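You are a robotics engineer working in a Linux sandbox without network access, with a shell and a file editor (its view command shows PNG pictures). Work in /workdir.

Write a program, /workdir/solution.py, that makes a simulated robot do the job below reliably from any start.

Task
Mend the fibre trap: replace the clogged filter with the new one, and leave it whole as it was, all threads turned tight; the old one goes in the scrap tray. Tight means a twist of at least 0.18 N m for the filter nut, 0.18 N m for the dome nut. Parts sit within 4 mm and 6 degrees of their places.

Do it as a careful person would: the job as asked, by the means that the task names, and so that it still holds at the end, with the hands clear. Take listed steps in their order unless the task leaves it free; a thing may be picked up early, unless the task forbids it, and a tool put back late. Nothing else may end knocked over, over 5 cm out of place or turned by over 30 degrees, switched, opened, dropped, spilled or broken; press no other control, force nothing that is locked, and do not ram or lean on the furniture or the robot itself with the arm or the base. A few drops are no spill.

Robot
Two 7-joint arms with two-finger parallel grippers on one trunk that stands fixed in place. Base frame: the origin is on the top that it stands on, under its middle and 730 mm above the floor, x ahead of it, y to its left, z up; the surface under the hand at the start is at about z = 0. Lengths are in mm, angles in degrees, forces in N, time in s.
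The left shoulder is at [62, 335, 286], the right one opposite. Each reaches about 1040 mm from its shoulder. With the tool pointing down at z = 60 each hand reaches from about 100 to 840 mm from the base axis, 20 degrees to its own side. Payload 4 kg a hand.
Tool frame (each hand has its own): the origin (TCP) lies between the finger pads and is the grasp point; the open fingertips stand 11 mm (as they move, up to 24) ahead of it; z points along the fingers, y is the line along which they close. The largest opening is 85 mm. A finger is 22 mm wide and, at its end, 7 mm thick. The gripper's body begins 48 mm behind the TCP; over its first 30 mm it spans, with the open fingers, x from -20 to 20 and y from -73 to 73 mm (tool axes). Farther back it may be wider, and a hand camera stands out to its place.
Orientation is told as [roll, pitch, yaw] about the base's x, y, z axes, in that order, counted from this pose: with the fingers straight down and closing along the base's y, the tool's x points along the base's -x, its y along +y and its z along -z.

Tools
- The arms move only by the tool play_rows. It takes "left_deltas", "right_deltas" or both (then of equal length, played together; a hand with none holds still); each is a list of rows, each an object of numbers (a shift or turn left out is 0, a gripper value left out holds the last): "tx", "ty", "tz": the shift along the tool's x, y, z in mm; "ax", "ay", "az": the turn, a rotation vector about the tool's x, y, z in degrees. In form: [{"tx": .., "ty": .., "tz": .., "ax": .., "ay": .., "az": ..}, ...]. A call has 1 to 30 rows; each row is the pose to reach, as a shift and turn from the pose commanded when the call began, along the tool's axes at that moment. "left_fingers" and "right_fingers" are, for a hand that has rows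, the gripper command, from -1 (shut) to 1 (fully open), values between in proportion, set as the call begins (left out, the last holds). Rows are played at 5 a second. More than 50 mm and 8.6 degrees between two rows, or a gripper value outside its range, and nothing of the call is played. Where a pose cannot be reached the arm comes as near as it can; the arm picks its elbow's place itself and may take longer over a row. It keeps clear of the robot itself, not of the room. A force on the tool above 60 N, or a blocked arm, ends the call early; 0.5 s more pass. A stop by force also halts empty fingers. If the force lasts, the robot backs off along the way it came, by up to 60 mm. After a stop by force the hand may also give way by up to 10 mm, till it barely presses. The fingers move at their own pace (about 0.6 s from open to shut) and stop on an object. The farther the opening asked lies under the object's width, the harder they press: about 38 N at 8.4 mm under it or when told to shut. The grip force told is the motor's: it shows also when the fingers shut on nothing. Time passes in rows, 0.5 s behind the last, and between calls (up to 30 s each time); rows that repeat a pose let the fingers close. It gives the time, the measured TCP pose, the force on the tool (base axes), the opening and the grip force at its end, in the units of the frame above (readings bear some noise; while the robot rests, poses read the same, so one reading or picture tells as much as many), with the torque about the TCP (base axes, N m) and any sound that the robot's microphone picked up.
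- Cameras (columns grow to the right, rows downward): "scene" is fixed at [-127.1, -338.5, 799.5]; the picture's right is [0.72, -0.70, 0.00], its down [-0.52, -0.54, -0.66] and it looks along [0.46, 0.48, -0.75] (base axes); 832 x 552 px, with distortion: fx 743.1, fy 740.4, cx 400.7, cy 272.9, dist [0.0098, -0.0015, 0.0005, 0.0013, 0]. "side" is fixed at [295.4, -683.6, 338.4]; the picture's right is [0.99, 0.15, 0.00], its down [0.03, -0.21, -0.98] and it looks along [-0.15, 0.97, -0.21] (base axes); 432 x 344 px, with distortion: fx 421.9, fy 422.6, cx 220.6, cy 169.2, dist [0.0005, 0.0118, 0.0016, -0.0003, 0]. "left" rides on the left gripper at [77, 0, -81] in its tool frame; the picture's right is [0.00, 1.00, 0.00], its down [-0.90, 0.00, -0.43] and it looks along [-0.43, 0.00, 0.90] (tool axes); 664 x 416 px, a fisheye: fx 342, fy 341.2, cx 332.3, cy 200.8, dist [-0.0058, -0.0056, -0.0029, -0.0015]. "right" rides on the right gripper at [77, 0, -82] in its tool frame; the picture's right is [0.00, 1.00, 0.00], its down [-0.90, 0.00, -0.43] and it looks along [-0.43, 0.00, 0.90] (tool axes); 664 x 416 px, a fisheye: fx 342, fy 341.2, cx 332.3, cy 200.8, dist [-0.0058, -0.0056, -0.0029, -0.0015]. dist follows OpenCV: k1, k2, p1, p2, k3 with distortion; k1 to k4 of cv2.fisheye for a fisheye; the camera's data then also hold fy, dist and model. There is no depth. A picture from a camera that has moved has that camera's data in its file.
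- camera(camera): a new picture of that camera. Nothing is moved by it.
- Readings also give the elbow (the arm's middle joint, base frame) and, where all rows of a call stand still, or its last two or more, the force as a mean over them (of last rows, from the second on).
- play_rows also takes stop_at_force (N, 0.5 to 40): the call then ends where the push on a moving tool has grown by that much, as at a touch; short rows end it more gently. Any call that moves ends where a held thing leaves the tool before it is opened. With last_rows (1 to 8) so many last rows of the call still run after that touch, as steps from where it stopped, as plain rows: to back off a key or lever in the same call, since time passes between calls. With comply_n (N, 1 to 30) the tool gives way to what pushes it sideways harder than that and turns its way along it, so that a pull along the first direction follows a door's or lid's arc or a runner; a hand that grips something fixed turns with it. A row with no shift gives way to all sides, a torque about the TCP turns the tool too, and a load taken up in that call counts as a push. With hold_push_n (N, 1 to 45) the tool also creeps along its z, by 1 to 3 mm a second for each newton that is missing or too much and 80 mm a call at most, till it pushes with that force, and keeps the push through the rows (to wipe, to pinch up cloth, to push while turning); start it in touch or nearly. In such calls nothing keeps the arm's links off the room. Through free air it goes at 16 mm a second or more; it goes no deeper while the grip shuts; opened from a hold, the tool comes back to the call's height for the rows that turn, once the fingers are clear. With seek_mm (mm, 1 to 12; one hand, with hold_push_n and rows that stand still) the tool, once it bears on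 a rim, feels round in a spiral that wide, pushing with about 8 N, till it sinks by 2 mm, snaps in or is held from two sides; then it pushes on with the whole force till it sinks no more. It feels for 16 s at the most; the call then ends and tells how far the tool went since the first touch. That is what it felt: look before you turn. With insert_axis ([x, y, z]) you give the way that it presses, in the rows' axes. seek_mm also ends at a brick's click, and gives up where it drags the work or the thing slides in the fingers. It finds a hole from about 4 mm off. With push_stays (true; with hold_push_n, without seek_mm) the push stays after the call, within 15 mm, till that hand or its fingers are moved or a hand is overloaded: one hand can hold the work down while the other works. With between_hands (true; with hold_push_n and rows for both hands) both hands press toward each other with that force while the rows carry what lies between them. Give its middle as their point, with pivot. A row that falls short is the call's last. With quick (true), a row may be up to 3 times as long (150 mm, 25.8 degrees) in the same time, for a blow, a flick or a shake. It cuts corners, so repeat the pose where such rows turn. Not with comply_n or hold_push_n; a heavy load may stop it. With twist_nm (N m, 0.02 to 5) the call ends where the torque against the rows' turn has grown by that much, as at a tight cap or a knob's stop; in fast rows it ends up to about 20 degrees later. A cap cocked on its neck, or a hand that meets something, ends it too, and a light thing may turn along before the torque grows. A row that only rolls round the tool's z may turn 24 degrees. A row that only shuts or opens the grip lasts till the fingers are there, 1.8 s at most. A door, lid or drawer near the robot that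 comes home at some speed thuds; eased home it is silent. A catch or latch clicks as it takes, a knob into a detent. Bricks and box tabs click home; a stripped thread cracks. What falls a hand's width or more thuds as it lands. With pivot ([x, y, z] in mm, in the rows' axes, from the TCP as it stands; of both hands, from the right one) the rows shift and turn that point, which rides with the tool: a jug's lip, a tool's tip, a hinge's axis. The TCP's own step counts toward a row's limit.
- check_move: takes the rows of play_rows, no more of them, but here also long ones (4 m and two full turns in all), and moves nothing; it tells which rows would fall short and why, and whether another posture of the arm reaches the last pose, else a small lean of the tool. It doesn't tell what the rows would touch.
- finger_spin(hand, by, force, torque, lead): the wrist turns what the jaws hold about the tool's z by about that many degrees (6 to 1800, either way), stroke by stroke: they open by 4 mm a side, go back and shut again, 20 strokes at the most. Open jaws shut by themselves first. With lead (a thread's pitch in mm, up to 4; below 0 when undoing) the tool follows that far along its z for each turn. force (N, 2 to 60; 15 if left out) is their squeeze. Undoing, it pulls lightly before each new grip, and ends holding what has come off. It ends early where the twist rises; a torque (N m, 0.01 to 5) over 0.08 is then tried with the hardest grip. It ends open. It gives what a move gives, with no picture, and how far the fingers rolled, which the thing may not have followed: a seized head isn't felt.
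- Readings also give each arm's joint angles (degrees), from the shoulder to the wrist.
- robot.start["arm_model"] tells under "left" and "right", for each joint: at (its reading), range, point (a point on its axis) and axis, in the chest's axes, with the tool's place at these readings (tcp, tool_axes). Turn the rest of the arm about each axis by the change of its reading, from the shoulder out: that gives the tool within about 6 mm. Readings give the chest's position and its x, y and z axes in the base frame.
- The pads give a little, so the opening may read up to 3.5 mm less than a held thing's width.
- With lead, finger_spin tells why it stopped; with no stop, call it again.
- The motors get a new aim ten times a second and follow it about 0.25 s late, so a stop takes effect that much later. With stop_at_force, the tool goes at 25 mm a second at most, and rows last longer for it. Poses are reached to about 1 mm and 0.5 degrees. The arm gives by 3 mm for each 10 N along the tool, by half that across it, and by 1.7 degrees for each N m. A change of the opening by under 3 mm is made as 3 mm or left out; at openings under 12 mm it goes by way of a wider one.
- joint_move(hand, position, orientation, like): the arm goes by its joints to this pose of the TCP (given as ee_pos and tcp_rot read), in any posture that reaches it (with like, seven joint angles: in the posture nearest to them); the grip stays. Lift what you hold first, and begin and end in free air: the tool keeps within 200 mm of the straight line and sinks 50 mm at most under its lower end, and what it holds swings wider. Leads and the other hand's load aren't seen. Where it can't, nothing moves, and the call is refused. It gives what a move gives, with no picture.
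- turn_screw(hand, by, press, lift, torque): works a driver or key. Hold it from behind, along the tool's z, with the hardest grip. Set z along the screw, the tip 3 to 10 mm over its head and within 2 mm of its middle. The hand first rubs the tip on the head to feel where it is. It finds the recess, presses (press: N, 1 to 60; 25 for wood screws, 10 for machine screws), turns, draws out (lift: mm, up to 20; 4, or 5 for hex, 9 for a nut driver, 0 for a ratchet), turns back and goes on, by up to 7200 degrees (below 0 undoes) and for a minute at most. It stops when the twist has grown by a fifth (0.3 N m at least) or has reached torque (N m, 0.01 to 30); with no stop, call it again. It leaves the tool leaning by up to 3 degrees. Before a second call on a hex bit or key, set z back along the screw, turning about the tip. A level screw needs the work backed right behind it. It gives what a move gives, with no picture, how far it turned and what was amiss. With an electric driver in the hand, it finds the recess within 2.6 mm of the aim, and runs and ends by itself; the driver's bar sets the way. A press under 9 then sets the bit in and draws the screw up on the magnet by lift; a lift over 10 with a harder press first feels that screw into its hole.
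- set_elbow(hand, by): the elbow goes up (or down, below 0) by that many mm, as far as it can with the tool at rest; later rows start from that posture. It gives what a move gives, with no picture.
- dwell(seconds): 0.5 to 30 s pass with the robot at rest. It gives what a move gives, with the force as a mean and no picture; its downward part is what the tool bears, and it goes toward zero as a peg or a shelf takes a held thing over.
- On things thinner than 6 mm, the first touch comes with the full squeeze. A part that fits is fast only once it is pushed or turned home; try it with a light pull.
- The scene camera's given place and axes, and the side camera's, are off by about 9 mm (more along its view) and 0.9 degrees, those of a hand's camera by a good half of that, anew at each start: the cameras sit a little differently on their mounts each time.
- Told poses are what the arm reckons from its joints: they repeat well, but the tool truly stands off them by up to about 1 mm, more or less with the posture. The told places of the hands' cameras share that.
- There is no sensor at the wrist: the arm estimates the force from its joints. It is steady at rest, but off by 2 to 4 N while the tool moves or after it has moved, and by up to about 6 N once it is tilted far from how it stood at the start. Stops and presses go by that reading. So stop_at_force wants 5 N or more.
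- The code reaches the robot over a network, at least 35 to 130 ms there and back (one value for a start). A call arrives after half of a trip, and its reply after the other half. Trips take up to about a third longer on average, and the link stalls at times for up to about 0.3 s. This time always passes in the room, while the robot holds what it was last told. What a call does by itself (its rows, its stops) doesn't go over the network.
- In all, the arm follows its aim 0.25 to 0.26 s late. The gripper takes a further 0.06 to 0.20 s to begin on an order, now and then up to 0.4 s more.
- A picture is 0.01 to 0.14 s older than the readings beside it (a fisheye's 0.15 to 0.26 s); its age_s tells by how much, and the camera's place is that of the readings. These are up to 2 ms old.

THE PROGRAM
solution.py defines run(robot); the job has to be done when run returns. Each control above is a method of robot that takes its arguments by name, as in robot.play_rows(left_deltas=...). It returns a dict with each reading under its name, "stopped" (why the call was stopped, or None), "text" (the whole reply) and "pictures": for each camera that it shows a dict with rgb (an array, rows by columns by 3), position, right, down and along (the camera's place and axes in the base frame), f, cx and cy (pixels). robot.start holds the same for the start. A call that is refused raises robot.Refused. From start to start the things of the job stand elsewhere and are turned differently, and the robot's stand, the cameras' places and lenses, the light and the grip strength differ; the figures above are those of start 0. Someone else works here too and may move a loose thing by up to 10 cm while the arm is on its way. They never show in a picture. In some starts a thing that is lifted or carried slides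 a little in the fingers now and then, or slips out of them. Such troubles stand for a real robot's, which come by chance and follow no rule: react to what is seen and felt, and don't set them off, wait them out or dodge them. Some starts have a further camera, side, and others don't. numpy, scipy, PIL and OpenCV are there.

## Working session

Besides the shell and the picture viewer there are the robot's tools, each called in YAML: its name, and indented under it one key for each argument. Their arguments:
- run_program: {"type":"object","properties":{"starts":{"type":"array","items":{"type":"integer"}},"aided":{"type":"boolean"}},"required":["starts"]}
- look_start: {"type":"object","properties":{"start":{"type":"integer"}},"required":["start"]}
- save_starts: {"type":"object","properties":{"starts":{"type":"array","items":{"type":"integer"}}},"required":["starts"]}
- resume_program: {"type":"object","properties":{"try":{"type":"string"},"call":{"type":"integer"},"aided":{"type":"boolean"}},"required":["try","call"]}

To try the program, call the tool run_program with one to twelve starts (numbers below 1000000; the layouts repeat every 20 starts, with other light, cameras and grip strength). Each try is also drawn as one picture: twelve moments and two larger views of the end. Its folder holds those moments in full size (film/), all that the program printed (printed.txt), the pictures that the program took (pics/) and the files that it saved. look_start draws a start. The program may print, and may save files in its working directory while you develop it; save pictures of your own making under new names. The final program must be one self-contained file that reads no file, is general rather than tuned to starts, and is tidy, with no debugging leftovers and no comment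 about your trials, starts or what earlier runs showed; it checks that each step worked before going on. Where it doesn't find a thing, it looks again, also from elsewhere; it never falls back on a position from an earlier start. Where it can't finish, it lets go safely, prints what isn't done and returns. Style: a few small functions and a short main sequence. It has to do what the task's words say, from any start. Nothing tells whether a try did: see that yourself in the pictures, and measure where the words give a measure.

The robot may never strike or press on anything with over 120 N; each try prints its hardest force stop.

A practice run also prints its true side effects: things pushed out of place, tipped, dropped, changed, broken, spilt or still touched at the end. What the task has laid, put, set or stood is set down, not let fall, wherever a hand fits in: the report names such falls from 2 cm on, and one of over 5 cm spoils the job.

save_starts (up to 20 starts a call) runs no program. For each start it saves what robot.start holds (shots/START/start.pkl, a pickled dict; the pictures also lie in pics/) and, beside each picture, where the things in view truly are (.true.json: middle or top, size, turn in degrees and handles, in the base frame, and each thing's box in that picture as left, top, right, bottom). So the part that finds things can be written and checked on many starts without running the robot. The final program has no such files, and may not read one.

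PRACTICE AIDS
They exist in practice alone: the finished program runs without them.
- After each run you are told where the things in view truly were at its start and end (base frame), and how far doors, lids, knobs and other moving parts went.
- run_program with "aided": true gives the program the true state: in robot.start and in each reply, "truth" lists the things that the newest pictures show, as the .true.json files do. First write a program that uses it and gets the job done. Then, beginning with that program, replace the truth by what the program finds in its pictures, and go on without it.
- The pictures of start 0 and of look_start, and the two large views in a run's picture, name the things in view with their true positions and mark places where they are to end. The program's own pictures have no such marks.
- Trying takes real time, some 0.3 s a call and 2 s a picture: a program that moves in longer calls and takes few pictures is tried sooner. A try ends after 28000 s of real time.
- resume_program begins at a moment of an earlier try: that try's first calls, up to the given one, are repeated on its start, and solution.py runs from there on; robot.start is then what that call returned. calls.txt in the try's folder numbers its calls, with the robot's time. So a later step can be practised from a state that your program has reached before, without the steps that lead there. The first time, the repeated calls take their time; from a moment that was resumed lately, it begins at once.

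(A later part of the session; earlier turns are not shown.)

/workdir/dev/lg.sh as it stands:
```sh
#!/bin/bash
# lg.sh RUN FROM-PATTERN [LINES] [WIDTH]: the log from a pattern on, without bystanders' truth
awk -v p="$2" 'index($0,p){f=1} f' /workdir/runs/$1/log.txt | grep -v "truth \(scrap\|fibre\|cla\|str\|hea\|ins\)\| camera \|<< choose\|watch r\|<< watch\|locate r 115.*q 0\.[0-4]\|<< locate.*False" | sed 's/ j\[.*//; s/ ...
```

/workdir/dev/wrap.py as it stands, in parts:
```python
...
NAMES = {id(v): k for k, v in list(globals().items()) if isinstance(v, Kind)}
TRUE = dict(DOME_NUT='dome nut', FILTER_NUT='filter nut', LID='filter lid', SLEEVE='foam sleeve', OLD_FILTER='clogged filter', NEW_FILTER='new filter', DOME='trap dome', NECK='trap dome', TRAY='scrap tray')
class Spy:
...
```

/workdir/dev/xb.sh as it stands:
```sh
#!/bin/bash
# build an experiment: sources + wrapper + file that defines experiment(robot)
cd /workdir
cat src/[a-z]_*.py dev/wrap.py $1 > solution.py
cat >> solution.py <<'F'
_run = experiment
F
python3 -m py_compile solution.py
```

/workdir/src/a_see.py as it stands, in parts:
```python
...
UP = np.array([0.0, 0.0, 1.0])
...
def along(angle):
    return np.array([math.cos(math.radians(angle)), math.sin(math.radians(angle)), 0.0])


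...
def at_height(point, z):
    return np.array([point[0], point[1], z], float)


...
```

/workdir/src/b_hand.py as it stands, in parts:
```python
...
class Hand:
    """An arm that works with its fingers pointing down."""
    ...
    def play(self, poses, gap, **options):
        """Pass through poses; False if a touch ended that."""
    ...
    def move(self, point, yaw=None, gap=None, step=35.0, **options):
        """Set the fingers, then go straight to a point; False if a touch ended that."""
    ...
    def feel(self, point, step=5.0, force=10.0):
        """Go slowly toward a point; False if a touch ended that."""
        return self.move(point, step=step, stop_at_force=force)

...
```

```bash
cd /workdir && for n in 19 20 21 22 23 24 25 26 27 28; do echo "#### 0$n"; cut -c1-170 runs/0${n}_start26/printed.txt | sed "s/filter l/L/; s/foam sle/S/; s/'//g; s/\.0//g" | head -32; done
```

```text
#### 019
start (L, 85, -90) (S, 16, -90)
up (L, 95, -90) (S, 26, -90)
wait (L, 95, -90) (S, 26, -90)
wait (L, 95, -90) (S, 25, -90)
wait (L, 95, -90) (S, 25, -90)
pressed (L, 85, -90) (S, 16, -90)
[-0.3 -0.3  0. ]
up (L, 95, -90) (S, 26, -90)
pressed (L, 85, -90) (S, 16, -90)
twisted (L, 85, -70) (S, 16, -70)
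twisted (L, 85, -90) (S, 16, -90)
up (L, 94, -90) (S, 25, -90)
pressed (L, 85, -90) (S, 16, -90)
[-0.1  0.   0. ]
twisted (L, 85, -40) (S, 16, -40)
twisted (L, 85, -90) (S, 16, -90)
up (L, 94, -90) (S, 25, -90)
up (L, 117, -90) (S, 48, -90) (clogged , 14, -79)
side (L, 117, -90) (S, 48, -90) (clogged , 14, -78)
side (L, 116, -90) (S, 47, -90) (clogged , 14, -78)
side (L, 116, -90) (S, 44, -90) (clogged , 14, -78)
side (L, 116, -90) (S, 42, -90) (clogged , 13, -78)
calls 40 t 1192.7 cpu 1
#### 020
grip 58 (L, [238, -70], 85, -90, 0) (S, [238, -70], 16, -90, 0)
up (L, [238, -70], 210, -85, 0) (S, [237, -70], 16, -90, 0)
far 57.6 (L, [201, 230], 211, -130, 0) (S, [237, -70], 16, -90, 0)
down [200.1 230.6  83.8] (L, [201, 231], 70, -130, 0) (S, [237, -70], 16, -90, 0)
free (L, [207, 230], 0, -127, 0) (S, [237, -70], 16, -90, 0)
grip 0 (L, [207, 230], 0, -127, 0) (S, [237, -70], 16, -90, 0)
back (L, [207, 230], 0, -127, 0) (S, [237, -70], 16, -90, 0)
in [-0.1  0.  20.7] (L, [207, 230], 0, -127, 0) (S, [237, -70], 16, -90, 0)
free (L, [207, 230], 0, -127, 0) (S, [237, -70], 16, -90, 0)
boss up (L, [207, 230], 0, -127, 0) (S, [237, -70], 16, -90, 0)
twist 10 (L, [207, 230], 0, -127, 0) (S, [237, -70], 16, -90, 0)
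boss up (L, [207, 230], 0, -127, 0) (S, [237, -70], 16, -90, 0)
twist 20 (L, [207, 230], 0, -127, 0) (S, [237, -70], 16, -90, 0)
boss up (L, [207, 230], 0, -127, 0) (S, [237, -70], 16, -90, 0)
calls 47 t 1158.8 cpu 1
#### 021
True [237.4 -70.2  68.5]
low (L, [238, -70], 85, -90, 0) (S, [237, -70], 16, -90, 0)
grip 57.2 (L, [237, -70], 85, -90, 0) (S, [237, -70], 16, -90, 0)
free (L, [237, -70], 85, -90, 0) (S, [237, -70], 16, -90, 0)
boss up (L, [238, -70], 94, -90, 0) (S, [237, -70], 25, -90, 0)
True
up 56.8 (L, [238, -70], 167, -89, 1) (S, [238, -69], 98, -88, 1)
far 56.8 (L, [201, 231], 243, -134, 1) (S, [201, 231], 174, -133, 1)
down [200.1 230.1  51.7] (L, [201, 230], 69, -133, 0) (S, [201, 231], 0, -130, 0)
free (L, [206, 226], 69, -132, 0) (S, [203, 228], 0, -132, 0)
boss up (L, [201, 230], 79, -131, 0) (S, [201, 230], 10, -131, 0)
calls 32 t 1150.2 cpu 1
#### 022
up 5 (L, [238, -70], 105, -90, 0) (S, [238, -70], 36, -90, 0)
up 10 (L, [238, -70], 107, -90, 0) (S, [237, -70], 38, -90, 0)
up 20 (L, [238, -70], 106, -90, 0) (S, [237, -70], 37, -90, 0)
up 20 (L, [238, -70], 107, -90, 0) (S, [237, -70], 37, -90, 0)
up 4 (L, [238, -70], 106, -90, 0) (S, [237, -70], 37, -90, 0)
calls 16 t 1116.8 cpu 0
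#### 023
grip 57.2 (L, [238, -70], 85, -90, 1) (S, [238, -70], 16, -90, 1)
True
up 57.2 (L, [237, -70], 162, -90, 1) (S, [238, -70], 93, -90, 1) (clogged , [237, -70], 14, -90, 0)
far 57.2 (L, [200, 230], 236, -135, 1) (S, [201, 230], 167, -135, 1) (clogged , [237, -70], 14, -90, 0)
down [199.9 230.3  57.6] (L, [200, 230], 69, -135, 1) (S, [200, 230], 0, -135, 1)
free (L, [200, 230], 69, -135, 0) (S, [200, 230], 0, -135, 0) (clogged , [237, -70], 14, -90, 0)
back 57.2 (L, [238, -70], 235, -90, 0) (S, [199, 230], 0, -134, 0) (clogged , [237, -70], 14, -90, 0)
False
in [237.7 -70.1  85.8] (L, [238, -70], 97, -90, 0) (S, [199, 230], 0, -134, 0) (clogged , [237, -70], 14, -90, 0)
free (L, [237, -70], 82, -90, 0) (S, [199, 230], 0, -134, 0) (clogged , [237, -70], 14, -90, 0)
boss up (L, [237, -69], 102, -90, 0) (S, [199, 230], 0, -134, 0) (clogged , [237, -70], 14, -90, 0)
boss up (L, [237, -69], 122, -90, 0) (S, [199, 230], 0, -134, 0) (clogged , [237, -70], 14, -90, 0)
boss up (L, [238, -69], 142, -90, 0) (S, [199, 230], 0, -134, 0) (clogged , [237, -70], 14, -90, 0)
boss up (L, [237, -69], 162, -90, 0) (S, [199, 230], 0, -134, 0) (clogged , [237, -70], 14, -90, 0)
boss up (L, [237, -69], 192, -90, 0) (S, [199, 230], 0, -134, 0) (clogged , [237, -70], 14, -90, 0)
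far (L, [200, 231], 194, -134, 0) (S, [199, 230], 0, -134, 0) (clogged , [237, -70], 14, -90, 0)
calls 48 t 1170.6 cpu 0
#### 024
twist 6 (L, [237, -70], 85, -77, 0) (S, [237, -70], 16, -77, 0)
boss up (L, [238, -70], 92, -77, 0) (S, [237, -70], 23, -77, 0)
twist 12 (L, [238, -70], 85, -64, 0) (S, [237, -70], 16, -64, 0)
boss up (L, [237, -70], 90, -64, 0) (S, [237, -71], 22, -64, 0)
twist 25 (L, [238, -70], 85, -55, 0) (S, [237, -70], 16, -55, 0)
boss up (L, [237, -70], 87, -55, 0) (S, [237, -71], 18, -55, 0)
twist 25 (L, [238, -70], 85, -113, 0) (S, [237, -70], 16, -113, 0)
boss up (L, [237, -71], 85, -113, 0) (S, [237, -70], 16, -113, 0)
calls 25 t 1125.9 cpu 0
#### 025
rim up 100.4 58 (L, [237, -69], 94, -90, 0) (S, [238, -69], 25, -90, 0)
boss up (L, [238, -70], 94, -90, 0) (S, [238, -70], 25, -90, 0)
rim up 100.4 58 (L, [238, -70], 94, -90, 0) (S, [238, -70], 25, -90, 0)
boss up (L, [237, -70], 94, -90, 0) (S, [238, -71], 16, -90, 0)
rim up 92 57.6 (L, [237, -70], 94, -90, 0) (S, [238, -70], 25, -90, 0)
boss up (L, [238, -70], 95, -89, 0) (S, [237, -70], 16, -89, 0)
rim up 80 57.2 (L, [238, -70], 94, -89, 0) (S, [238, -71], 25, -89, 0)
boss up (L, [238, -70], 93, -91, 0) (S, [237, -71], 16, -91, 0)
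calls 49 t 1157.1 cpu 1
#### 026
False [237.9 -69.9  62.7]
grip 57.2 ([237, -70], 85, -90, 1) ([238, -70], 16, -90, 1) see [ -1.57   0.22 -18.51] q 0.54 free [ -1.48   0.3  -18.65]
up (0, 1.5) ([238, -69], 116, -90, 1) ([238, -69], 47, -90, 1) see [ -1.85   0.79 -18.51] q 0.61 free [ -0.74   0.78 -19.44]
True [  0.    1.5 -26.8]
 down ([237, -69], 106, -90, 1) ([238, -69], 37, -90, 1) see [ -3.2   -0.24 -18.52] q 0.64 free [ -3.49  -0.29 -18.23]
up (0, -1.5) ([239, -74], 113, -78, 3) ([238, -72], 44, -89, 3) see [ -0.5    19 -18.5 ] q 0.58 free [ -0.49   1.28 -18.84]
True [ -0.2  -1.2 -27.2]
 down ([239, -75], 101, -79, 15) ([238, -72], 33, -89, 3) see [ -7.2    3.15 -18.54] q 0.39 free [ -5.86   2.93 -19.69]
up (1.5, 0) ([240, -72], 113, -79, 3) ([239, -71], 44, -88, 2) see [ -0.52   0.87 -18.51] q 0.61 free [ -04   0.79 -198]
True [  1.5   0.3 -26.5]
 down ([241, -73], 102, -79, 12) ([239, -71], 34, -88, 2) see [-10.1    4.65 -18.55] q 0.42 free [-108   4.54 -18.6 ]
up (0, 0) ([238, -72], 113, -79, 2) ([238, -71], 44, -88, 2) see [ -0.75   0.85 -18.51] q 0.60 free [ -1.11   18 -183]
True [  0.1  -0.1 -26.7]
 down ([239, -74], 102, -79, 14) ([238, -71], 34, -88, 2) see [ -6.65   1.89 -18.54] q 0.40 free [ -5.96   1.99 -18.92]
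False [ -0.4   0.2 -31.1]
seat ([239, -74], 97, -76, 22) ([237, -71], 29, -88, 2) see [ -0.12   1.17 -18.5 ] q 0.32 free [ -0.53   1.17 -18.42]
free ([240, -75], 78, -88, 53) ([237, -72], 16, -88, 0) 
calls 45 t 1149.4 cpu 1
#### 027
 shear ([238, -70], 85, -89, 0) ([238, -71], 16, -90, 0)
 shear ([236, -70], 85, -89, 0) ([236, -70], 16, -90, 0)
 open ([238, -70], 85, -88, 0) ([238, -71], 16, -90, 0)
boss up ([238, -70], 94, -88, 0) ([238, -71], 16, -90, 0)
^^^^^^^^^^^^^^^^^^^^^^
  File "solution.py", line 372, in play
    require(not stopped or "stop_at_force" in options or "hold_push_n" in options, stopped)
    ~~~~~~~^^^^^^^^^^^^^^^^^^^^^^^^^^^^^^^^^^^^^^^^^^^^^^^^^^^^^^^^^^^^^^^^^^^^^^^^^^^^^^^^
  File "solution.py", line 21, in require
    raise Trouble(complaint)
<run_path>.Trouble: stopped in row 1 (right hand): the force on the tool passed its limit at 289 N (the readings are from after the stop); the commanded pose is now the m

calls 20 t 1124.6 cpu 1
#### 028
flick 11 ([238, -70], 93, -90, 0) ([237, -70], 24, -90, 0)
flick 11 ([238, -70], 93, -90, 0) ([237, -70], 24, -90, 0)
row 1 steps farther than a row can; nothing moved
 rim ([238, -70], 85, -90, 0) ([238, -70], 16, -90, 0)
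boss up ([238, -70], 94, -90, 0) ([238, -70], 25, -90, 0)
 rim ([238, -70], 85, -90, 0) ([238, -70], 16, -90, 0)
boss up ([238, -70], 94, -89, 0) ([238, -70], 25, -89, 0)
 rim ([238, -70], 85, -89, 0) ([238, -70], 16, -89, 0)
boss up ([238, -70], 94, -89, 0) ([238, -70], 25, -89, 0)
 rim ([238, -70], 85, -89, 0) ([238, -70], 16, -90, 0)
boss up ([238, -70], 94, -89, 0) ([238, -70], 16, -90, 0)
calls 49 t 1158.8 cpu 1
```

```bash
cd /workdir && for n in 6 7 8 9; do echo "#### y$n"; sed -n '/^def experiment/,$p' dev/y$n.py | tail -n +3| cut -c1-200; done; for s in 47 48; do echo; echo "-- $s"; dev/lg.sh 033_start$s ">> lift_lid" 60 150 | grep -v "1x\[" ; done
```

```text
#### y6
    h = Hand(robot, 'right'); p = h.pos.copy()
    for f, yaw in ((6, -77), (12, -64), (25, -51), (25, -110)):
        h.play([(h.aim, h.aim_axes)] * 6, None, hold_push_n=f)
        h.move(h.aim, yaw, hold_push_n=f); sl(robot, 'twist %d' % f)
        h.move(p + 9*UP, step=3); sl(robot, 'boss up'); h.move(p, step=3)
#### y7
    h = Hand(robot, 'right'); p = h.pos.copy()
    for z, g in ((100.4, 50), (100.4, 0), (92, 0), (80, 0)):
        h.grip(74); h.move(at_height(p, z), step=5); h.grip(g); gap = h.gap
        h.move(at_height(p, z + 9), step=3); sl(robot, 'rim up %s %s' % (z, gap)); h.move(at_height(p, z), step=3)
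        h.grip(74); h.move(p, step=5); h.grip(0)
        h.move(p + 9*UP, step=3); sl(robot, 'boss up'); h.move(p, step=3)
#### y8
    h = Hand(robot, 'right'); p = h.pos.copy()
    h.grip(72); print(h.feel(at_height(p, 58), 1.5, 7), h.pos)
    h.move(at_height(p, 66.5), step=3); h.grip(53); sl(robot, 'grip %s' % h.gap, h)
    for d in ((0, 1.5), (0, -1.5), (1.5, 0), (0, 0)):
        h.feel(at_height(h.aim, 98), 3, 15); h.settle(p + [*d, 0], -90); sl(robot, 'up %s' % (d,), h)
        print(h.feel(at_height(h.aim, 87.5), 1.5, 7), h.pos - p); sl(robot, ' down', h)
    print(h.feel(at_height(h.aim, 64), 1.5, 7), h.pos - p); sl(robot, 'seat', h)
    h.grip(72); h.move(p, step=5); sl(robot, 'free')
#### y9
    h = Hand(robot, 'right'); p = h.pos.copy()
    def test():
        h.grip(72); h.move(p, -90, step=10); h.grip(0)
        h.move(p + 9*UP, step=3); sl(robot, 'boss up'); h.move(p, step=3); h.grip(72)
    h.move(p + 8*UP, step=3)
    for a, o in ((11, {}), (11, {}), (30, dict(quick=True))):
        try:
            r = robot.play_rows(right_deltas=[dict(az=a*(-1)**(k//2)) for k in range(16)] + [dict(az=0)], **o); sl(robot, 'flick %d' % a)
        except robot.Refused as e: print(e)
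    h.move(p, step=3); h.grip(72)
    for z, y in ((100, -90), (100, -80), (92, -100), (80, -90)):
        h.move(at_height(p, z), y, step=8); h.grip(0); sl(robot, ' rim'); test()

-- 47
>> lift_lid . left lid @459
#460 t1072.0 L 2x[0.0, 0.0, 0.0, 0.0] {gap: 73.0} -> [236.1, -19.8, 214.2] [0.0, 0.1, 89.7] F[0.0, 0.8, 1.0] Tz 0.27 gap 73.7/0.1
#461 t1076.6 L 20x[0.0, 0.0, 58.8, 0.0] {saf: 10.0} -> [236.0, -20.5, 154.7] [0.0, 0.0, 89.7] F[-0.3, -1.2, -0.6] Tz 0.27 gap 73.7/0.1
#462 t1081.2 L 20x[-0.8, -0.2, 57.8, 0.0] {saf: 10.0} -> [236.5, -19.7, 97.1] [0.0, 0.0, 89.7] F[0.8, 1.1, 0.7] Tz 0.38 gap 73.7/0.0
#463 t1083.2 L 7x[0.0, 0.3, 20.8, 0.0] {saf: 10.0} -> [236.1, -19.4, 76.8] [0.0, 0.0, 89.7] F[-1.1, 2.7, 0.7] Tz 0.32 gap 73.7/0.0
#470 t1089.5 L 2x[0.0, 0.0, 0.0, 0.0] {gap: 0.0} -> [236.6, -19.3, 76.4] [0.0, 0.1, 83.9] F[0.4, 1.9, 1.4] Tz 0.37 gap 56.9/38.5
#471 t1090.7 L 3x[0.0, 0.0, -6.6, 0.0] {saf: 10.0} -> [236.7, -19.0, 83.5] [-0.1, 0.1, 83.9] F[-0.1, 2.2, 0.9] Tz 0.31 gap 56.9/38.2
      truth foam sleeve [237.0, -20.0, 58.0] yaw -90.0 tilt 0 [23.0, 92.0]
      truth filter lid [237.0, -20.0, 99.0] yaw -90.0 tilt 0 [92.0, 105.0]
#472 t1091.8 L 3x[0.0, 0.0, 8.5, 0.0] {saf: 7} -> [237.0, -19.5, 76.5] [0.0, 0.1, 83.9] F[-0.5, 1.6, 6.0] Tz 0.35 gap 56.9/38.3
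      truth foam sleeve [237.0, -21.0, 51.0] yaw -90.0 tilt 0 [16.0, 85.0]
      truth filter lid [237.0, -21.0, 92.0] yaw -90.0 tilt 0 [85.0, 98.0]
#473 t1093.6 L 2x[0.0, 0.0, 0.0, 0.0] {gap: 73.0} -> [237.0, -19.5, 76.5] [0.0, 0.1, 84.0] F[0.0, 0.5, 1.5] Tz 0.36 gap 72.9/0.1
#474 t1095.6 L 7x[0.0, 0.0, -18.5, 0.0] {saf: 10.0} -> [237.2, -19.6, 93.4] [0.0, 0.1, 84.0] F[-1.1, 2.8, -0.1] Tz 0.26 gap 72.9/0.0
#483 t1103.7 L 2x[0.0, 0.0, 0.0, 0.0] {gap: 0.0} -> [236.7, -18.6, 93.4] [0.0, 0.0, 95.8] F[-0.5, 1.4, 0.0] Tz 0.34 gap 57.3/38.8
#484 t1104.8 L 3x[0.0, 0.0, -8.6, 0.0] {saf: 10.0} -> [236.7, -18.8, 101.7] [0.0, 0.0, 95.8] F[-1.9, 0.9, 0.4] Tz 0.33 gap 57.3/39.1
      truth foam sleeve [237.0, -21.0, 59.0] yaw -90.0 tilt 0 [24.0, 93.0]
      truth filter lid [237.0, -21.0, 100.0] yaw -90.0 tilt 0 [93.0, 106.0]
#485 t1106.0 L 3x[0.0, 0.0, 7.7, 0.0] {saf: 7} -> [236.5, -18.6, 93.7] [0.0, 0.0, 95.8] F[-0.5, 2.0, 2.1] Tz 0.35 gap 57.3/38.3
#486 t1107.2 L 2x[0.0, 0.0, 0.0, 0.0] {gap: 73.0} -> [236.5, -18.6, 93.7] [0.0, 0.0, 95.8] F[-0.5, 2.0, 2.3] Tz 0.35 gap 73.3/0.1
#487 t1108.6 L 4x[0.0, 0.0, -58.2, 6.1]  -> [236.4, -18.9, 152.5] [0.2, 0.0, 89.9] F[-0.8, 2.2, 1.4] Tz 0.37 gap 73.3/0.1
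>> straddle left lid @487
#488 t1110.4 L 4x[0.3, -0.2, 0.0, -0.0] {gap: 38.0} -> [236.5, -18.9, 152.3] [0.2, -0.1, 89.9] F[-1.2, 1.9, 1.6] Tz 0.4 gap 38.2/0.0
#489 t1111.9 L 5x[0.0, 0.0, 22.3, -0.0] {saf: 10.0} -> [236.9, -19.2, 130.0] [0.2, -0.1, 89.9] F[-0.6, 0.4, 0.3] Tz 0.36 gap 38.2/0.1
   see LID confirm r 8 [236.28 -20.54  85.  ] yaw 0.0 q 0.57 d [-0.37 -1.3   0.  ] err [-0.72 -0.54  0.  ] tyaw -90.0 tilt 0
#498 t1119.7 L 6x[0.0, 0.0, 15.6, 0.0] {saf: 10.0} -> [235.9, -20.6, 114.2] [0.2, -0.1, 89.9] F[0.0, -0.1, 2.8] Tz 0.3 gap 38.2/0.0
>> lift left lid @498
#499 t1120.9 L 2x[0.0, 0.0, 0.0, 0.0] {gap: 0.0} -> [236.2, -20.3, 114.0] [0.1, -0.1, 89.9] F[2.3, 1.2, 1.0] Tz 0.22 gap 24.2/38.9
      truth foam sleeve [237.0, -20.0, 50.0] yaw -92.0 tilt 0 [16.0, 85.0]
      truth filter lid [236.0, -20.0, 91.0] yaw -93.0 tilt 0 [85.0, 98.0]
#500 t1123.5 L 10x[0.0, 0.0, -37.0, 0.0] {saf: 15} -> [235.6, -20.5, 151.7] [0.2, -0.1, 89.9] F[-0.8, 1.3, -0.5] Tz 0.17 gap 24.2/38.6
      truth filter lid [236.0, -20.0, 129.0] yaw -93.0 tilt 0 [123.0, 136.0]
   see LID check_load r 10 [235.27 -20.26 122.2 ] yaw 0.0 q 0.56 d [-0.36  0.38  0.  ] err [-0.73 -0.26  0.2 ] tyaw -93.0 tilt 0
   load lid hang [-0.16  0.24 29.  ] skew -89.90 free [ 0.57  0.32 27.59] share 0.60 gap 24.2
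#503 t1125.8 L 3x[0.0, 0.0, -10.8, -0.0] {saf: 10.0} -> [236.3, -20.9, 162.7] [0.2, -0.1, 90.0] F[0.4, 1.4, 1.4] Tz 0.26 gap 24.2/38.4
      truth filter lid [236.0, -21.0, 140.0] yaw -93.0 tilt 0 [133.0, 146.0]
      truth filter lid [236.0, -21.0, 139.0] yaw -93.0 tilt 0 [133.0, 146.0]
   see BRIM lift_lid r 4 [238.17 -19.62  16.  ] yaw 89.9 q 0.64 d [ 1.52 -0.38  0.  ] 
>> set_down . left @505
#506 t1128.1 L 2x[0.0, 0.0, -52.5, 0.0]  -> [235.6, -20.0, 215.4] [0.2, -0.1, 89.9] F[-1.2, 0.5, 1.9] Tz 0.26 gap 24.2/38.6

-- 48
>> lift_lid . right lid @461
#462 t1071.2 R 2x[0.0, 0.0, 0.0, 0.0] {gap: 73.0} -> [287.3, -70.7, 215.4] [-0.1, 0.0, -90.2] F[-0.7, 0.8, 0.4] Tz -0.12 gap 73.1/0.1
#463 t1075.7 R 20x[0.0, 0.0, 59.3, 0.0] {saf: 10.0} -> [287.7, -70.5, 155.8] [-0.1, 0.0, -90.2] F[-0.9, 0.7, 1.7] Tz 0.31 gap 73.1/0.1
#464 t1080.3 R 20x[-0.0, -0.3, 59.4, 0.0] {saf: 10.0} -> [286.6, -70.6, 97.0] [-0.1, 0.0, -90.2] F[-1.4, 0.8, 0.3] Tz 0.04 gap 73.1/0.0
#465 t1082.2 R 7x[0.1, 0.8, 21.4, 0.0] {saf: 10.0} -> [288.0, -70.7, 75.3] [-0.1, 0.0, -90.2] F[-1.0, 1.6, 1.0] Tz 0.12 gap 73.1/0.2
#471 t1087.6 R 2x[0.0, 0.0, 0.0, 0.0] {gap: 0.0} -> [287.4, -71.5, 74.8] [-0.1, 0.1, -96.0] F[-4.0, -1.2, 0.7] Tz -0.06 gap 56.8/32.1
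      truth foam sleeve [288.0, -70.0, 51.0] yaw -90.0 tilt 1 [16.0, 86.0]
      truth filter lid [288.0, -70.0, 92.0] yaw -89.0 tilt 1 [85.0, 99.0]
#472 t1088.8 R 3x[0.0, 0.0, -8.2, 0.0] {saf: 10.0} -> [287.4, -71.3, 82.5] [-0.1, 0.1, -96.1] F[-3.9, -1.5, -1.9] Tz -0.1 gap 56.8/32.5
      truth foam sleeve [288.0, -70.0, 58.0] yaw -90.0 tilt 1 [23.0, 93.0]
      truth filter lid [288.0, -70.0, 99.0] yaw -89.0 tilt 1 [92.0, 107.0]
#473 t1090.0 R 3x[0.0, 0.0, 7.5, 0.0] {saf: 7} -> [287.4, -71.4, 76.1] [-0.1, 0.1, -96.1] F[-3.9, -1.0, 1.4] Tz 0.07 gap 56.8/31.9
      truth foam sleeve [288.0, -70.0, 52.0] yaw -90.0 tilt 1 [17.0, 87.0]
      truth filter lid [288.0, -70.0, 93.0] yaw -89.0 tilt 1 [86.0, 100.0]
#474 t1091.1 R 2x[0.0, 0.0, 0.0, 0.0] {gap: 73.0} -> [288.3, -70.6, 76.0] [-0.1, 0.1, -96.1] F[-0.3, 0.9, 1.4] Tz 0.08 gap 72.8/0.1
      truth foam sleeve [288.0, -70.0, 51.0] yaw -89.0 tilt 0 [16.0, 85.0]
      truth filter lid [287.0, -70.0, 92.0] yaw -91.0 tilt 0 [85.0, 98.0]
#475 t1093.2 R 7x[0.0, 0.0, -19.0, 0.0] {saf: 10.0} -> [288.1, -70.8, 94.8] [-0.1, 0.1, -96.1] F[-1.6, -0.1, 0.0] Tz -0.06 gap 72.8/0.1
#481 t1098.8 R 2x[0.0, 0.0, 0.0, 0.0] {gap: 0.0} -> [287.8, -71.1, 94.6] [-0.1, 0.1, -83.9] F[-0.6, 0.5, 0.4] Tz 0.04 gap 57.1/33.1
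      truth foam sleeve [288.0, -69.0, 51.0] yaw -89.0 tilt 0 [16.0, 85.0]
      truth filter lid [288.0, -70.0, 92.0] yaw -91.0 tilt 0 [85.0, 98.0]
#482 t1100.0 R 3x[0.0, 0.0, -7.4, 0.0] {saf: 10.0} -> [287.5, -71.4, 102.1] [-0.1, 0.1, -83.9] F[-0.9, 1.2, -0.8] Tz -0.21 gap 57.1/32.7
      truth foam sleeve [287.0, -69.0, 51.0] yaw -90.0 tilt 0 [16.0, 85.0]
      truth filter lid [287.0, -70.0, 99.0] yaw -91.0 tilt 0 [92.0, 106.0]
#483 t1101.2 R 3x[0.0, 0.0, 8.1, 0.0] {saf: 7} -> [287.6, -70.9, 99.1] [-0.1, 0.1, -83.9] F[-0.7, 0.5, -0.8] Tz 0.02 gap 57.1/32.3
      | stopped in row 3 (right hand): the force on the tool changed by as much as was asked; the commanded pose now lies on the rows line, as far alo
      truth filter lid [288.0, -70.0, 96.0] yaw -91.0 tilt 0 [89.0, 103.0]
#484 t1102.5 R 2x[0.0, 0.0, 0.0, 0.0] {gap: 73.0} -> [287.6, -70.9, 99.1] [-0.1, 0.1, -83.9] F[-0.7, 0.4, -0.8] Tz 0.02 gap 73.1/0.1
      truth filter lid [287.0, -70.0, 92.0] yaw -92.0 tilt 0 [85.0, 98.0]
#485 t1103.9 R 4x[0.1, -0.1, -52.9, 6.1]  -> [287.6, -70.7, 152.9] [0.3, -0.1, -89.9] F[0.0, 0.9, -0.3] Tz -0.09 gap 73.1/0.0
>> straddle right lid @485
#486 t1105.6 R 4x[-0.2, 0.4, 0.0, 0.0] {gap: 38.0} -> [287.7, -70.5, 151.9] [0.3, -0.1, -89.9] F[-0.5, 0.8, -0.5] Tz 0.0 gap 38.4/0.0
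#487 t1107.2 R 5x[0.0, 0.0, 21.9, 0.0] {saf: 10.0} -> [287.9, -71.7, 129.9] [0.2, -0.2, -89.9] F[-0.7, 0.5, 1.3] Tz 0.17 gap 38.4/0.1
   see LID confirm r 8 [288.01 -70.67  85.  ] yaw -0.0 q 0.51 d [0.03 0.22 0.  ] err [ 1.01 -0.67  0.  ] tyaw -92.0 tilt 0
#492 t1111.6 R 6x[0.0, 0.0, 15.8, 0.0] {saf: 10.0} -> [288.0, -70.4, 114.7] [0.3, -0.2, -89.9] F[-0.9, 0.7, 0.5] Tz 0.15 gap 38.4/0.0
>> lift right lid @492
#493 t1112.9 R 2x[0.0, 0.0, 0.0, 0.0] {gap: 0.0} -> [287.7, -70.4, 114.6] [0.2, -0.2, -90.4] F[-2.0, 0.8, 0.4] Tz 0.17 gap 24.1/33.2
      truth foam sleeve [287.0, -70.0, 50.0] yaw -91.0 tilt 0 [16.0, 85.0]
      truth filter lid [288.0, -70.0, 91.0] yaw -94.0 tilt 0 [85.0, 98.0]
#494 t1115.5 R 10x[0.0, 0.0, -37.0, 0.0] {saf: 15} -> [288.1, -70.6, 151.8] [0.1, -0.1, -90.3] F[-1.1, 1.2, -0.8] Tz -0.22 gap 24.1/33.6
      truth filter lid [288.0, -70.0, 129.0] yaw -94.0 tilt 0 [122.0, 135.0]
      truth filter lid [288.0, -70.0, 128.0] yaw -94.0 tilt 0 [122.0, 135.0]
   see LID check_load r 10 [289.13 -71.02 122.  ] yaw 0.1 q 0.57 d [ 0.77 -0.2   0.  ] err [ 1.13 -1.02 -0.  ] tyaw -94.0 tilt 0
   load lid hang [-0.63  1.   29.6 ] skew 90.40 free [ 0.93  0.97 27.73] share 0.68 gap 24.1
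#497 t1117.8 R 3x[0.0, 0.0, -11.0, 0.0] {saf: 10.0} -> [288.6, -70.5, 162.3] [0.1, -0.1, -90.3] F[0.4, 0.7, -0.5] Tz -0.06 gap 24.1/32.4
      truth filter lid [289.0, -70.0, 139.0] yaw -94.0 tilt 0 [133.0, 146.0]
      truth filter lid [288.0, -70.0, 139.0] yaw -94.0 tilt 0 [132.0, 145.0]
   see BRIM lift_lid r 4 [288.59 -70.38  16.  ] yaw -90.3 q 0.62 d [0.61 0.51 0.  ] 
```

```bash
cd /workdir && ls runs/027_start26; grep -v "truth \(scrap\|fibre\|cla\|str\|hea\|ins\|new\|dome\|trap\|filter nut\)" runs/027_start26/log.txt | sed 's/ j\[.*//' | cut -c1-200 | head -50; for n in 08 09 10 11 12 13 14 15; do echo "run $n"; grep -h "truth f\(oam\|ilter lid\)" runs/0${n}_start0/*.txt | head -12 | cut -c1-100 | sed 's/ *truth//' | tr '\n' ';' | cut -c1-900; echo; done
```

```text
calls.txt
film
film.png
log.txt
pics
printed.txt
solution.py
      truth foam sleeve [237.0, -70.0, 50.0] yaw -90.0 tilt 0 [16.0, 85.0]
      truth filter lid [238.0, -70.0, 91.0] yaw -90.0 tilt 0 [85.0, 98.0]
#2 t1104.8 R 2x[0.0, 0.0, 0.0, 0.0] {'gap': 72.0} -> [237.6, -70.2, 114.2] [0.0, -0.1, -90.0] F[1.2, 1.5, 1.5] Tz 0.15 gap 72.0/0.1
      truth foam sleeve [237.0, -70.0, 51.0] yaw -90.0 tilt 0 [16.0, 85.0]
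      truth filter lid [238.0, -70.0, 92.0] yaw -90.0 tilt 0 [85.0, 98.0]
#3 t1106.5 R 6x[0.1, 0.0, 47.7, 0.0]  -> [237.6, -69.8, 66.6] [-0.1, -0.1, -90.0] F[0.5, 1.8, 0.0] Tz 0.21 gap 72.0/0.3
#4 t1108.2 R 2x[0.0, 0.0, 0.0, 0.0] {'gap': 50.0} -> [237.5, -69.8, 66.6] [-0.1, -0.1, -90.0] F[0.6, 1.8, 0.1] Tz 0.21 gap 56.8/21.0
      truth foam sleeve [238.0, -70.0, 51.0] yaw -90.0 tilt 0 [16.0, 85.0]
#5 t1109.3 R 3x[-0.4, 2.6, 0.1, 0.0]  -> [238.1, -70.8, 66.5] [-0.1, -0.2, -89.9] F[-3.6, 1.6, 0.9] Tz 0.18 gap 56.8/20.3
      truth foam sleeve [238.0, -71.0, 51.0] yaw -90.0 tilt 0 [16.0, 85.0]
      truth filter lid [238.0, -70.0, 92.0] yaw -89.0 tilt 0 [85.0, 98.0]
#6 camera right
#7 t1111.0 R 5x[-0.0, -5.0, 0.0, 0.0]  -> [235.6, -70.1, 66.5] [-0.1, -0.1, -90.0] F[2.1, 2.5, 0.8] Tz 0.22 gap 56.8/20.2
      truth foam sleeve [236.0, -70.0, 51.0] yaw -90.0 tilt 0 [16.0, 85.0]
      truth filter lid [236.0, -70.0, 92.0] yaw -89.0 tilt 0 [85.0, 98.0]
#8 camera right
#9 t1112.2 R 3x[0.0, 2.5, 0.0, 0.0]  -> [237.8, -70.8, 66.6] [-0.1, -0.1, -90.0] F[1.2, 2.8, 1.2] Tz 0.04 gap 56.8/20.2
      truth filter lid [238.0, -70.0, 92.0] yaw -88.0 tilt 0 [85.0, 98.0]
#10 t1113.5 R 2x[0.0, 0.0, 0.0, 0.0] {'gap': 72.0} -> [237.7, -70.8, 66.6] [-0.1, -0.1, -90.0] F[1.3, 2.8, 0.9] Tz 0.05 gap 72.0/0.0
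#11 camera right
#12 t1115.1 R 5x[0.0, 0.0, -47.7, 0.0]  -> [237.4, -71.0, 114.3] [0.0, 0.0, -90.0] F[0.3, 1.8, -0.5] Tz -0.04 gap 72.0/0.0
#13 t1116.5 R 2x[0.0, 0.0, 0.0, 0.0] {'gap': 0.0} -> [237.4, -71.0, 114.1] [0.0, 0.0, -90.0] F[0.3, 1.9, -0.3] Tz -0.03 gap 24.0/34.2
      truth foam sleeve [238.0, -71.0, 50.0] yaw -90.0 tilt 0 [16.0, 85.0]
      truth filter lid [237.0, -70.0, 91.0] yaw -88.0 tilt 0 [85.0, 98.0]
#14 t1117.6 R 3x[0.8, 0.3, -8.9, 0.0]  -> [237.7, -70.4, 123.2] [-0.1, -0.2, -90.0] F[-2.8, 0.7, -1.3] Tz 0.12 gap 24.0/33.8
      truth filter lid [238.0, -70.0, 100.0] yaw -88.0 tilt 0 [94.0, 107.0]
#15 camera right
#16 t1118.8 R 3x[0.0, 0.0, 9.0, 0.0]  -> [237.5, -70.1, 115.1] [-0.1, -0.1, -90.0] F[-1.9, -0.3, 1.4] Tz 0.19 gap 24.0/33.9
#17 t1120.4 R 2x[0.0, 0.0, 0.0, 0.0] {'gap': 72.0} -> [238.1, -69.9, 114.2] [-0.1, 0.0, -90.0] F[0.4, 0.9, -0.2] Tz 0.11 gap 72.4/0.1
#18 t1122.1 R 6x[0.0, 0.0, 47.7, 0.0]  -> [237.9, -70.1, 66.2] [-0.2, -0.1, -90.0] F[0.4, 2.4, 0.8] Tz 0.14 gap 72.4/0.1
#19 t1123.9 R 2x[0.0, 0.0, 0.0, 0.0] {'gap': 50.0} -> [237.8, -70.2, 66.9] [-0.2, -0.1, -90.0] F[0.0, 2.5, 0.6] Tz 0.15 gap 56.8/20.1
#20 t1124.6 R 3x[2.4, -0.2, -0.3, 0.0]  -> [236.7, -77.1, 64.4] [-1.8, -4.1, -91.3] F[3.6, 3.7, 1.0] Tz -0.02 gap 56.4/18.8
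      | stops so far: 1, the hardest at 289 N
      | stopped in row 1 (right hand): the force on the tool passed its limit at 289 N (the readings are from after the stop); the commanded pose is now the measured one
      truth foam sleeve [236.0, -70.0, 52.0] yaw -98.0 tilt 4 [16.0, 89.0]
      truth filter lid [238.0, -70.0, 93.0] yaw -108.0 tilt 4 [85.0, 102.0]
Traceback (most recent call last):
  File "solution.py", line 987, in run
    try: _run(SPY)
         ~~~~^^^^^
  File "solution.py", line 1005, in experiment
    for s in (1, -1): h.move(q + s*np.array(d), step=1); sl(robot, ' shear')
                      ~~~~~~^^^^^^^^^^^^^^^^^^^^^^^^^^^
  File "solution.py", line 383, in move
    return all(self.play(poses[k:k + 20], gap, **options) for k in range(0, len(poses), 20))
  File "solution.py", line 383, in <genexpr>
    return all(self.play(poses[k:k + 20], gap, **options) for k in range(0, len(poses), 20))
               ~~~~~~~~~^^^^^^^^^^^^^^^^^^^^^^^^^^^^^^^^^
  File "solution.py", line 372, in play
    require(not stopped or "stop_at_force" in options or "hold_push_n" in options, stopped)
run 08

run 09

run 10
 foam sleeve [237.0, 30.0, 50.0] yaw -90.0 tilt 0 [16.0, 85.0] [57.0, 57.0, 69.0]; filter lid [237.0, 30.0, 91.0] yaw -90.0 tilt 0 [85.0, 98.0] [58.0, 58.0, 13.0]; foam sleeve [237.0, 30.0, 55.0] yaw -90.0 tilt 0 [20.0, 89.0] [57.0, 57.0, 69.0]; filter lid [237.0, 30.0, 96.0] yaw -90.0 tilt 0 [89.0, 102.0] [58.0, 58.0, 13.0]; foam sleeve [237.0, 30.0, 75.0] yaw -90.0 tilt 0 [40.0, 109.0] [57.0, 57.0, 69.0]; filter lid [237.0, 30.0, 116.0] yaw -90.0 tilt 0 [109.0, 122.0] [58.0, 58.0, 13.0]; foam sleeve [237.0, 30.0, 115.0] yaw -90.0 tilt 0 [80.0, 149.0] [57.0, 57.0, 69.0]; filter lid [237.0, 30.0, 156.0] yaw -90.0 tilt 0 [149.0, 162.0] [58.0, 58.0, 13.0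]; foam sleeve [237.0, 29.0, 175.0] yaw -90.0 tilt 0 [140.0, 209.0] [57.0, 57.0, 69.0]; filter lid [237.0, 29.0, 216.0] yaw -90.0 tilt 0 [209.0, 222.0] [58.0, 58.0, 13.0]; foam sleeve [301.0, 191.0, 176.0] yaw -90.0 tilt 0 [141.0, 211.0] [5

run 11

run 12
 foam sleeve [303.0, 192.0, 34.0] yaw -98.0 tilt 0 [0.0, 69.0] [57.0, 57.0, 69.0]; filter lid [303.0, 191.0, 75.0] yaw -91.0 tilt 0 [69.0, 82.0] [58.0, 58.0, 13.0]; filter lid [303.0, 192.0, 96.0] yaw -91.0 tilt 0 [89.0, 102.0] [58.0, 58.0, 13.0]; filter lid [242.0, -136.0, 7.0] yaw -91.0 tilt 0 [0.0, 13.0] [58.0, 58.0, 13.0]; foam sleeve [304.0, 192.0, 35.0] yaw -98.0 tilt 0 [0.0, 69.0] [57.0, 57.0, 69.0]; foam sleeve [304.0, 193.0, 35.0] yaw -104.0 tilt 0 [0.0, 69.0] [57.0, 57.0, 69.0]; foam sleeve [303.0, 192.0, 165.0] yaw -104.0 tilt 0 [130.0, 200.0] [57.0, 57.0, 69.0]; foam sleeve [237.0, 32.0, 165.0] yaw -104.0 tilt 0 [130.0, 200.0] [57.0, 57.0, 69.0]; foam sleeve [238.0, 31.0, 117.0] yaw -104.0 tilt 0 [82.0, 151.0] [57.0, 57.0, 69.0]; foam sleeve [239.0, 30.0, 117.0] yaw -104.0 tilt 0 [82.0, 151.0] [57.0, 57.0, 69.0]; foam sleeve [240.0, 31.0, 117.0] yaw -104.0 tilt 0 [82.0, 151.0

run 13
 filter lid [242.0, -136.0, 7.0] yaw -90.0 tilt 0 [0.0, 13.0] [58.0, 58.0, 13.0]; foam sleeve [236.0, 30.0, 51.0] yaw -107.0 tilt 0 [16.0, 85.0] [57.0, 57.0, 69.0]; foam sleeve [237.0, 29.0, 167.0] yaw -107.0 tilt 0 [132.0, 201.0] [57.0, 57.0, 69.0]; foam sleeve [237.0, 29.0, 51.0] yaw -105.0 tilt 0 [16.0, 85.0] [57.0, 57.0, 69.0]; foam sleeve [239.0, 29.0, 51.0] yaw -105.0 tilt 0 [16.0, 85.0] [57.0, 57.0, 69.0]; foam sleeve [240.0, 30.0, 51.0] yaw -105.0 tilt 0 [16.0, 85.0] [57.0, 57.0, 69.0]; foam sleeve [238.0, 28.0, 51.0] yaw -105.0 tilt 0 [16.0, 85.0] [57.0, 57.0, 69.0]; foam sleeve [238.0, 32.0, 51.0] yaw -105.0 tilt 0 [16.0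, 85.0] [57.0, 57.0, 69.0]; foam sleeve [238.0, 30.0, 51.0] yaw -105.0 tilt 0 [16.0, 85.0] [57.0, 57.0, 69.0]; foam sleeve [237.0, 30.0, 51.0] yaw -105.0 tilt 0 [16.0, 85.0] [57.0, 57.0, 69.0]; filter lid [242.0, -136.0, 178.0] yaw -90.0 tilt 0 [171.0, 184.0] [5

run 14

run 15
 foam sleeve [239.0, 32.0, 51.0] yaw -108.0 tilt 0 [16.0, 85.0] [57.0, 57.0, 69.0]; filter lid [238.0, 30.0, 92.0] yaw -100.0 tilt 0 [85.0, 98.0] [58.0, 58.0, 13.0]; foam sleeve [238.0, 32.0, 50.0] yaw -108.0 tilt 0 [16.0, 85.0] [57.0, 57.0, 69.0]; filter lid [237.0, 30.0, 91.0] yaw -100.0 tilt 0 [85.0, 98.0] [58.0, 58.0, 13.0];
```

```bash
cd /workdir && cat > dev/z1.py <<'EOF'
def sl(robot, tag, h):
    robot.camera(camera='right')
    T = {t['name']: t for t in robot.truth}
    print(tag, h.pos, *[(n[:1] + n.split()[1][0], *map(int, T[n]['centre']), T[n]['foot_top_z'], int(T[n]['yaw']), T[n]['tilt']) for n in ('filter lid', 'foam sleeve', 'clogged filter') if n in T])
def experiment(robot):
    robot.start = robot.dwell(seconds=0.5)
    h = Hand(robot, 'right'); p = h.pos.copy()
    h.move(p + 30*UP, step=3); sl(robot, 'up', h)
    for d in (2, 4, 6, 9, 12, 16):
        print(h.feel(p + [d, 0, 30], 1, 12), end=' '); sl(robot, 'side', h); robot.camera(camera='side') if 'side' in robot.start.get('pictures', {}) else 0
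    h.move(p + 30*UP, step=2); sl(robot, 'back', h)
    h.move(p + 34*UP, step=2); sl(robot, 'up', h)
EOF
dev/xb.sh dev/z1.py
```

```text
(no output)
```

resume_program:
  try: "018_start26"
  call: 502
  aided: true

```text
start 26: the program ran to its end; ended at 1116 s after 19 calls; force stops 0; side effects: ft disc is still touched; picture: runs/034_start26/film.png
truly, at the start (base frame, mm): new filter middle [62.0, -156.0, 34.0], turned -102.0 degrees; foam sleeve middle [237.0, -70.0, 51.0], turned -90.0 degrees; filter lid middle [237.0, -70.0, 92.0], turned -90.0 degrees; trap dome middle [237.0, -70.0, 106.0], turned -90.0 degrees; filter nut middle [237.0, -70.0, 105.0], turned -90.0 degrees; dome nut middle [237.0, 18.0, 63.0], turned -90.0 degrees; dome nut middle [237.0, -158.0, 63.0], turned -90.0 degrees; scrap tray top [322.0, 246.0, 4.0], turned -67.0 degrees; fibre trap leaflet middle [510.0, -71.0, 133.0], turned -89.0 degrees; scrap tray middle [322.0, 246.0, 15.0], turned -67.0 degrees; clamp bar middle [247.0, -427.0, 21.0], turned 0.0 degrees; clamp bar middle [247.0, -475.0, 21.0], turned 0.0 degrees; heating strip middle [247.0, -520.0, 19.0], turned 0.0 degrees; strip holder middle [247.0, -493.0, 9.0], turned -90.0 degrees; insulating bar middle [247.0, -562.0, 25.0], turned 0.0 degrees
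truly, at the end (base frame, mm): new filter middle [62.0, -156.0, 34.0], turned -102.0 degrees; foam sleeve middle [236.0, -70.0, 83.0], turned -90.0 degrees; filter lid middle [238.0, -70.0, 125.0], turned -90.0 degrees; trap dome middle [148.0, 141.0, 56.0], turned -15.0 degrees; filter nut middle [220.0, -269.0, 7.0], turned 84.0 degrees; dome nut middle [310.0, 100.0, 7.0], turned -7.0 degrees; dome nut middle [290.0, -250.0, 7.0], turned 25.0 degrees; clogged filter middle [236.0, -70.0, 48.0], turned -89.0 degrees; scrap tray top [322.0, 246.0, 4.0], turned -67.0 degrees; fibre trap leaflet middle [510.0, -71.0, 133.0], turned -89.0 degrees; scrap tray middle [322.0, 246.0, 15.0], turned -67.0 degrees; clamp bar middle [247.0, -427.0, 21.0], turned 0.0 degrees; clamp bar middle [247.0, -475.0, 21.0], turned 0.0 degrees; strip holder middle [247.0, -493.0, 9.0], turned -90.0 degrees
up [237.7 -70.6 144.5] ('fl', 238, -70, 122, [115.0, 128.0], -90, 0) ('fs', 237, -70, 81, [46.0, 115.0], -90, 0) ('cf', 237, -70, 48, [14.0, 82.0], -90, 0)
True side [239.6 -70.1 144.2] ('fl', 240, -70, 121, [115.0, 128.0], -90, 0) ('fs', 240, -70, 80, [46.0, 115.0], -90, 0) ('cf', 238, -70, 48, [14.0, 82.0], -90, 0)
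True side [241.3 -69.8 144.4] ('fl', 241, -69, 121, [115.0, 128.0], -90, 0) ('fs', 240, -70, 80, [45.0, 115.0], -90, 1) ('cf', 238, -70, 48, [14.0, 83.0], -90, 1)
True side [243.5 -70.1 144.9] ('fl', 243, -70, 122, [115.0, 129.0], -90, 0) ('fs', 242, -70, 80, [44.0, 116.0], -90, 2) ('cf', 239, -70, 49, [14.0, 83.0], -90, 2)
True side [246.6 -70.1 144.5] ('fl', 247, -70, 122, [115.0, 128.0], -90, 0) ('fs', 244, -70, 79, [42.0, 116.0], -90, 4) ('cf', 240, -70, 49, [14.0, 85.0], -90, 4)
True side [249.1 -69.8 144.8] ('fl', 249, -69, 122, [115.0, 129.0], -90, 0) ('fs', 245, -70, 79, [41.0, 116.0], -90, 6)
True side [252.5 -70.  145. ] ('fl', 252, -70, 122, [115.0, 129.0], -90, 0) ('fs', 247, -70, 78, [40.0, 116.0], -90, 8)
back [238.  -70.4 143.8] ('fl', 238, -70, 121, [114.0, 128.0], -90, 0) ('fs', 236, -70, 78, [42.0, 114.0], -90, 3)
up [238.1 -70.  148.2] ('fl', 238, -70, 125, [119.0, 132.0], -90, 0) ('fs', 236, -70, 83, [47.0, 119.0], -90, 3) ('cf', 236, -70, 48, [14.0, 82.0], -89, 0)
calls 19 t 1116.2 cpu 1
```

```bash
cd /workdir && cat > dev/z0.py <<'EOF'
def sl(robot, tag, h):
    robot.camera(camera=h.side)
    T = {t['name']: t for t in robot.truth}
    print(tag, h.pos, *[(n[:1] + n.split()[1][0], *map(int, T[n]['centre']), *map(int, T[n]['foot_top_z']), int(T[n]['yaw']), T[n]['tilt']) for n in ('filter lid', 'foam sleeve') if n in T])
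EOF
cat dev/z0.py > dev/z2.py; cat >> dev/z2.py <<'EOF'
def experiment(robot):
    robot.start = robot.dwell(seconds=0.5)
    h = Hand(robot, 'right'); p = h.pos.copy(); A0 = h.aim_axes
    def tilt(ax, deg, dz, piv=85.0):
        R = Rotation.from_rotvec(deg * along(ax), degrees=True).as_matrix()
        c = at_height(p, piv)
        return (c + dz * UP + R @ (p - c), R @ A0)
    h.move(p + 6*UP, step=3); sl(robot, 'up', h)
    for ax, deg in ((0, 3), (0, 5), (0, 0), (180, 3), (180, 5), (0, 0), (90, 5), (0, 0), (270, 5), (0, 0)):
        h.play([tilt(ax, deg, 6)] * 2, None); sl(robot, 'tilt %d %d' % (ax, deg), h)
EOF
dev/xb.sh dev/z2.py
```

```text
(no output)
```

resume_program:
  try: "018_start26"
  call: 502
  aided: true

```text
start 26: the program ran to its end; ended at 1115 s after 23 calls; force stops 0; side effects: ft disc is still touched; picture: runs/035_start26/film.png
truly, at the start (base frame, mm): new filter middle [62.0, -156.0, 34.0], turned -102.0 degrees; foam sleeve middle [237.0, -70.0, 51.0], turned -90.0 degrees; filter lid middle [237.0, -70.0, 92.0], turned -90.0 degrees; trap dome middle [237.0, -70.0, 106.0], turned -90.0 degrees; filter nut middle [237.0, -70.0, 105.0], turned -90.0 degrees; dome nut middle [237.0, 18.0, 63.0], turned -90.0 degrees; dome nut middle [237.0, -158.0, 63.0], turned -90.0 degrees; scrap tray top [322.0, 246.0, 4.0], turned -67.0 degrees; fibre trap leaflet middle [510.0, -71.0, 133.0], turned -89.0 degrees; scrap tray middle [322.0, 246.0, 15.0], turned -67.0 degrees; clamp bar middle [247.0, -427.0, 21.0], turned 0.0 degrees; clamp bar middle [247.0, -475.0, 21.0], turned 0.0 degrees; heating strip middle [247.0, -520.0, 19.0], turned 0.0 degrees; strip holder middle [247.0, -493.0, 9.0], turned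 -90.0 degrees; insulating bar middle [247.0, -562.0, 25.0], turned 0.0 degrees
truly, at the end (base frame, mm): new filter middle [62.0, -156.0, 34.0], turned -102.0 degrees; foam sleeve middle [237.0, -70.0, 51.0], turned -90.0 degrees; filter lid middle [238.0, -70.0, 98.0], turned -90.0 degrees; trap dome middle [148.0, 141.0, 56.0], turned -15.0 degrees; filter nut middle [220.0, -269.0, 7.0], turned 84.0 degrees; dome nut middle [310.0, 100.0, 7.0], turned -7.0 degrees; dome nut middle [290.0, -250.0, 7.0], turned 25.0 degrees; scrap tray top [322.0, 246.0, 4.0], turned -67.0 degrees; fibre trap leaflet middle [510.0, -71.0, 133.0], turned -89.0 degrees; scrap tray middle [322.0, 246.0, 15.0], turned -67.0 degrees; clamp bar middle [247.0, -427.0, 21.0], turned 0.0 degrees; clamp bar middle [247.0, -475.0, 21.0], turned 0.0 degrees; strip holder middle [247.0, -493.0, 9.0], turned -90.0 degrees
up [237.6 -70.3 120.2] ('fl', 238, -70, 97, 91, 104, -90, 0) ('fs', 237, -70, 56, 22, 91, -90, 0)
tilt 0 3 [237.9 -71.8 120.7] ('fl', 238, -70, 98, 90, 106, -90, 2) ('fs', 237, -69, 57, 21, 92, -90, 2)
tilt 0 5 [237.5 -72.6 120.3] ('fl', 238, -70, 98, 90, 106, -90, 3) ('fs', 237, -69, 57, 21, 92, -90, 2)
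tilt 0 0 [237.6 -70.5 120.8] ('fl', 238, -70, 98, 90, 105, -90, 2) ('fs', 237, -70, 51, 16, 85, -90, 0)
tilt 180 3 [237.6 -69.  120.6] ('fl', 238, -70, 98, 89, 107, -90, 5) ('fs', 237, -70, 51, 16, 85, -90, 0)
tilt 180 5 [237.5 -68.2 120.6] ('fl', 237, -70, 98, 89, 107, -90, 5) ('fs', 237, -70, 51, 16, 85, -90, 0)
tilt 0 0 [237.5 -70.4 120.7] ('fl', 238, -70, 98, 91, 105, -90, 0) ('fs', 237, -70, 51, 16, 85, -90, 0)
tilt 90 5 [239.4 -70.2 120.2] ('fl', 237, -70, 98, 89, 107, -90, 5) ('fs', 237, -70, 51, 16, 85, -90, 0)
tilt 0 0 [237.9 -70.4 120.4] ('fl', 238, -70, 98, 91, 104, -90, 0) ('fs', 237, -70, 51, 16, 85, -90, 0)
tilt 270 5 [235.  -70.5 120.6] ('fl', 237, -70, 98, 89, 107, -90, 5) ('fs', 237, -70, 51, 16, 85, -90, 0)
tilt 0 0 [237.9 -70.3 120.6] ('fl', 238, -70, 98, 91, 104, -90, 0) ('fs', 237, -70, 51, 16, 85, -90, 0)
calls 23 t 1114.5 cpu 1
```

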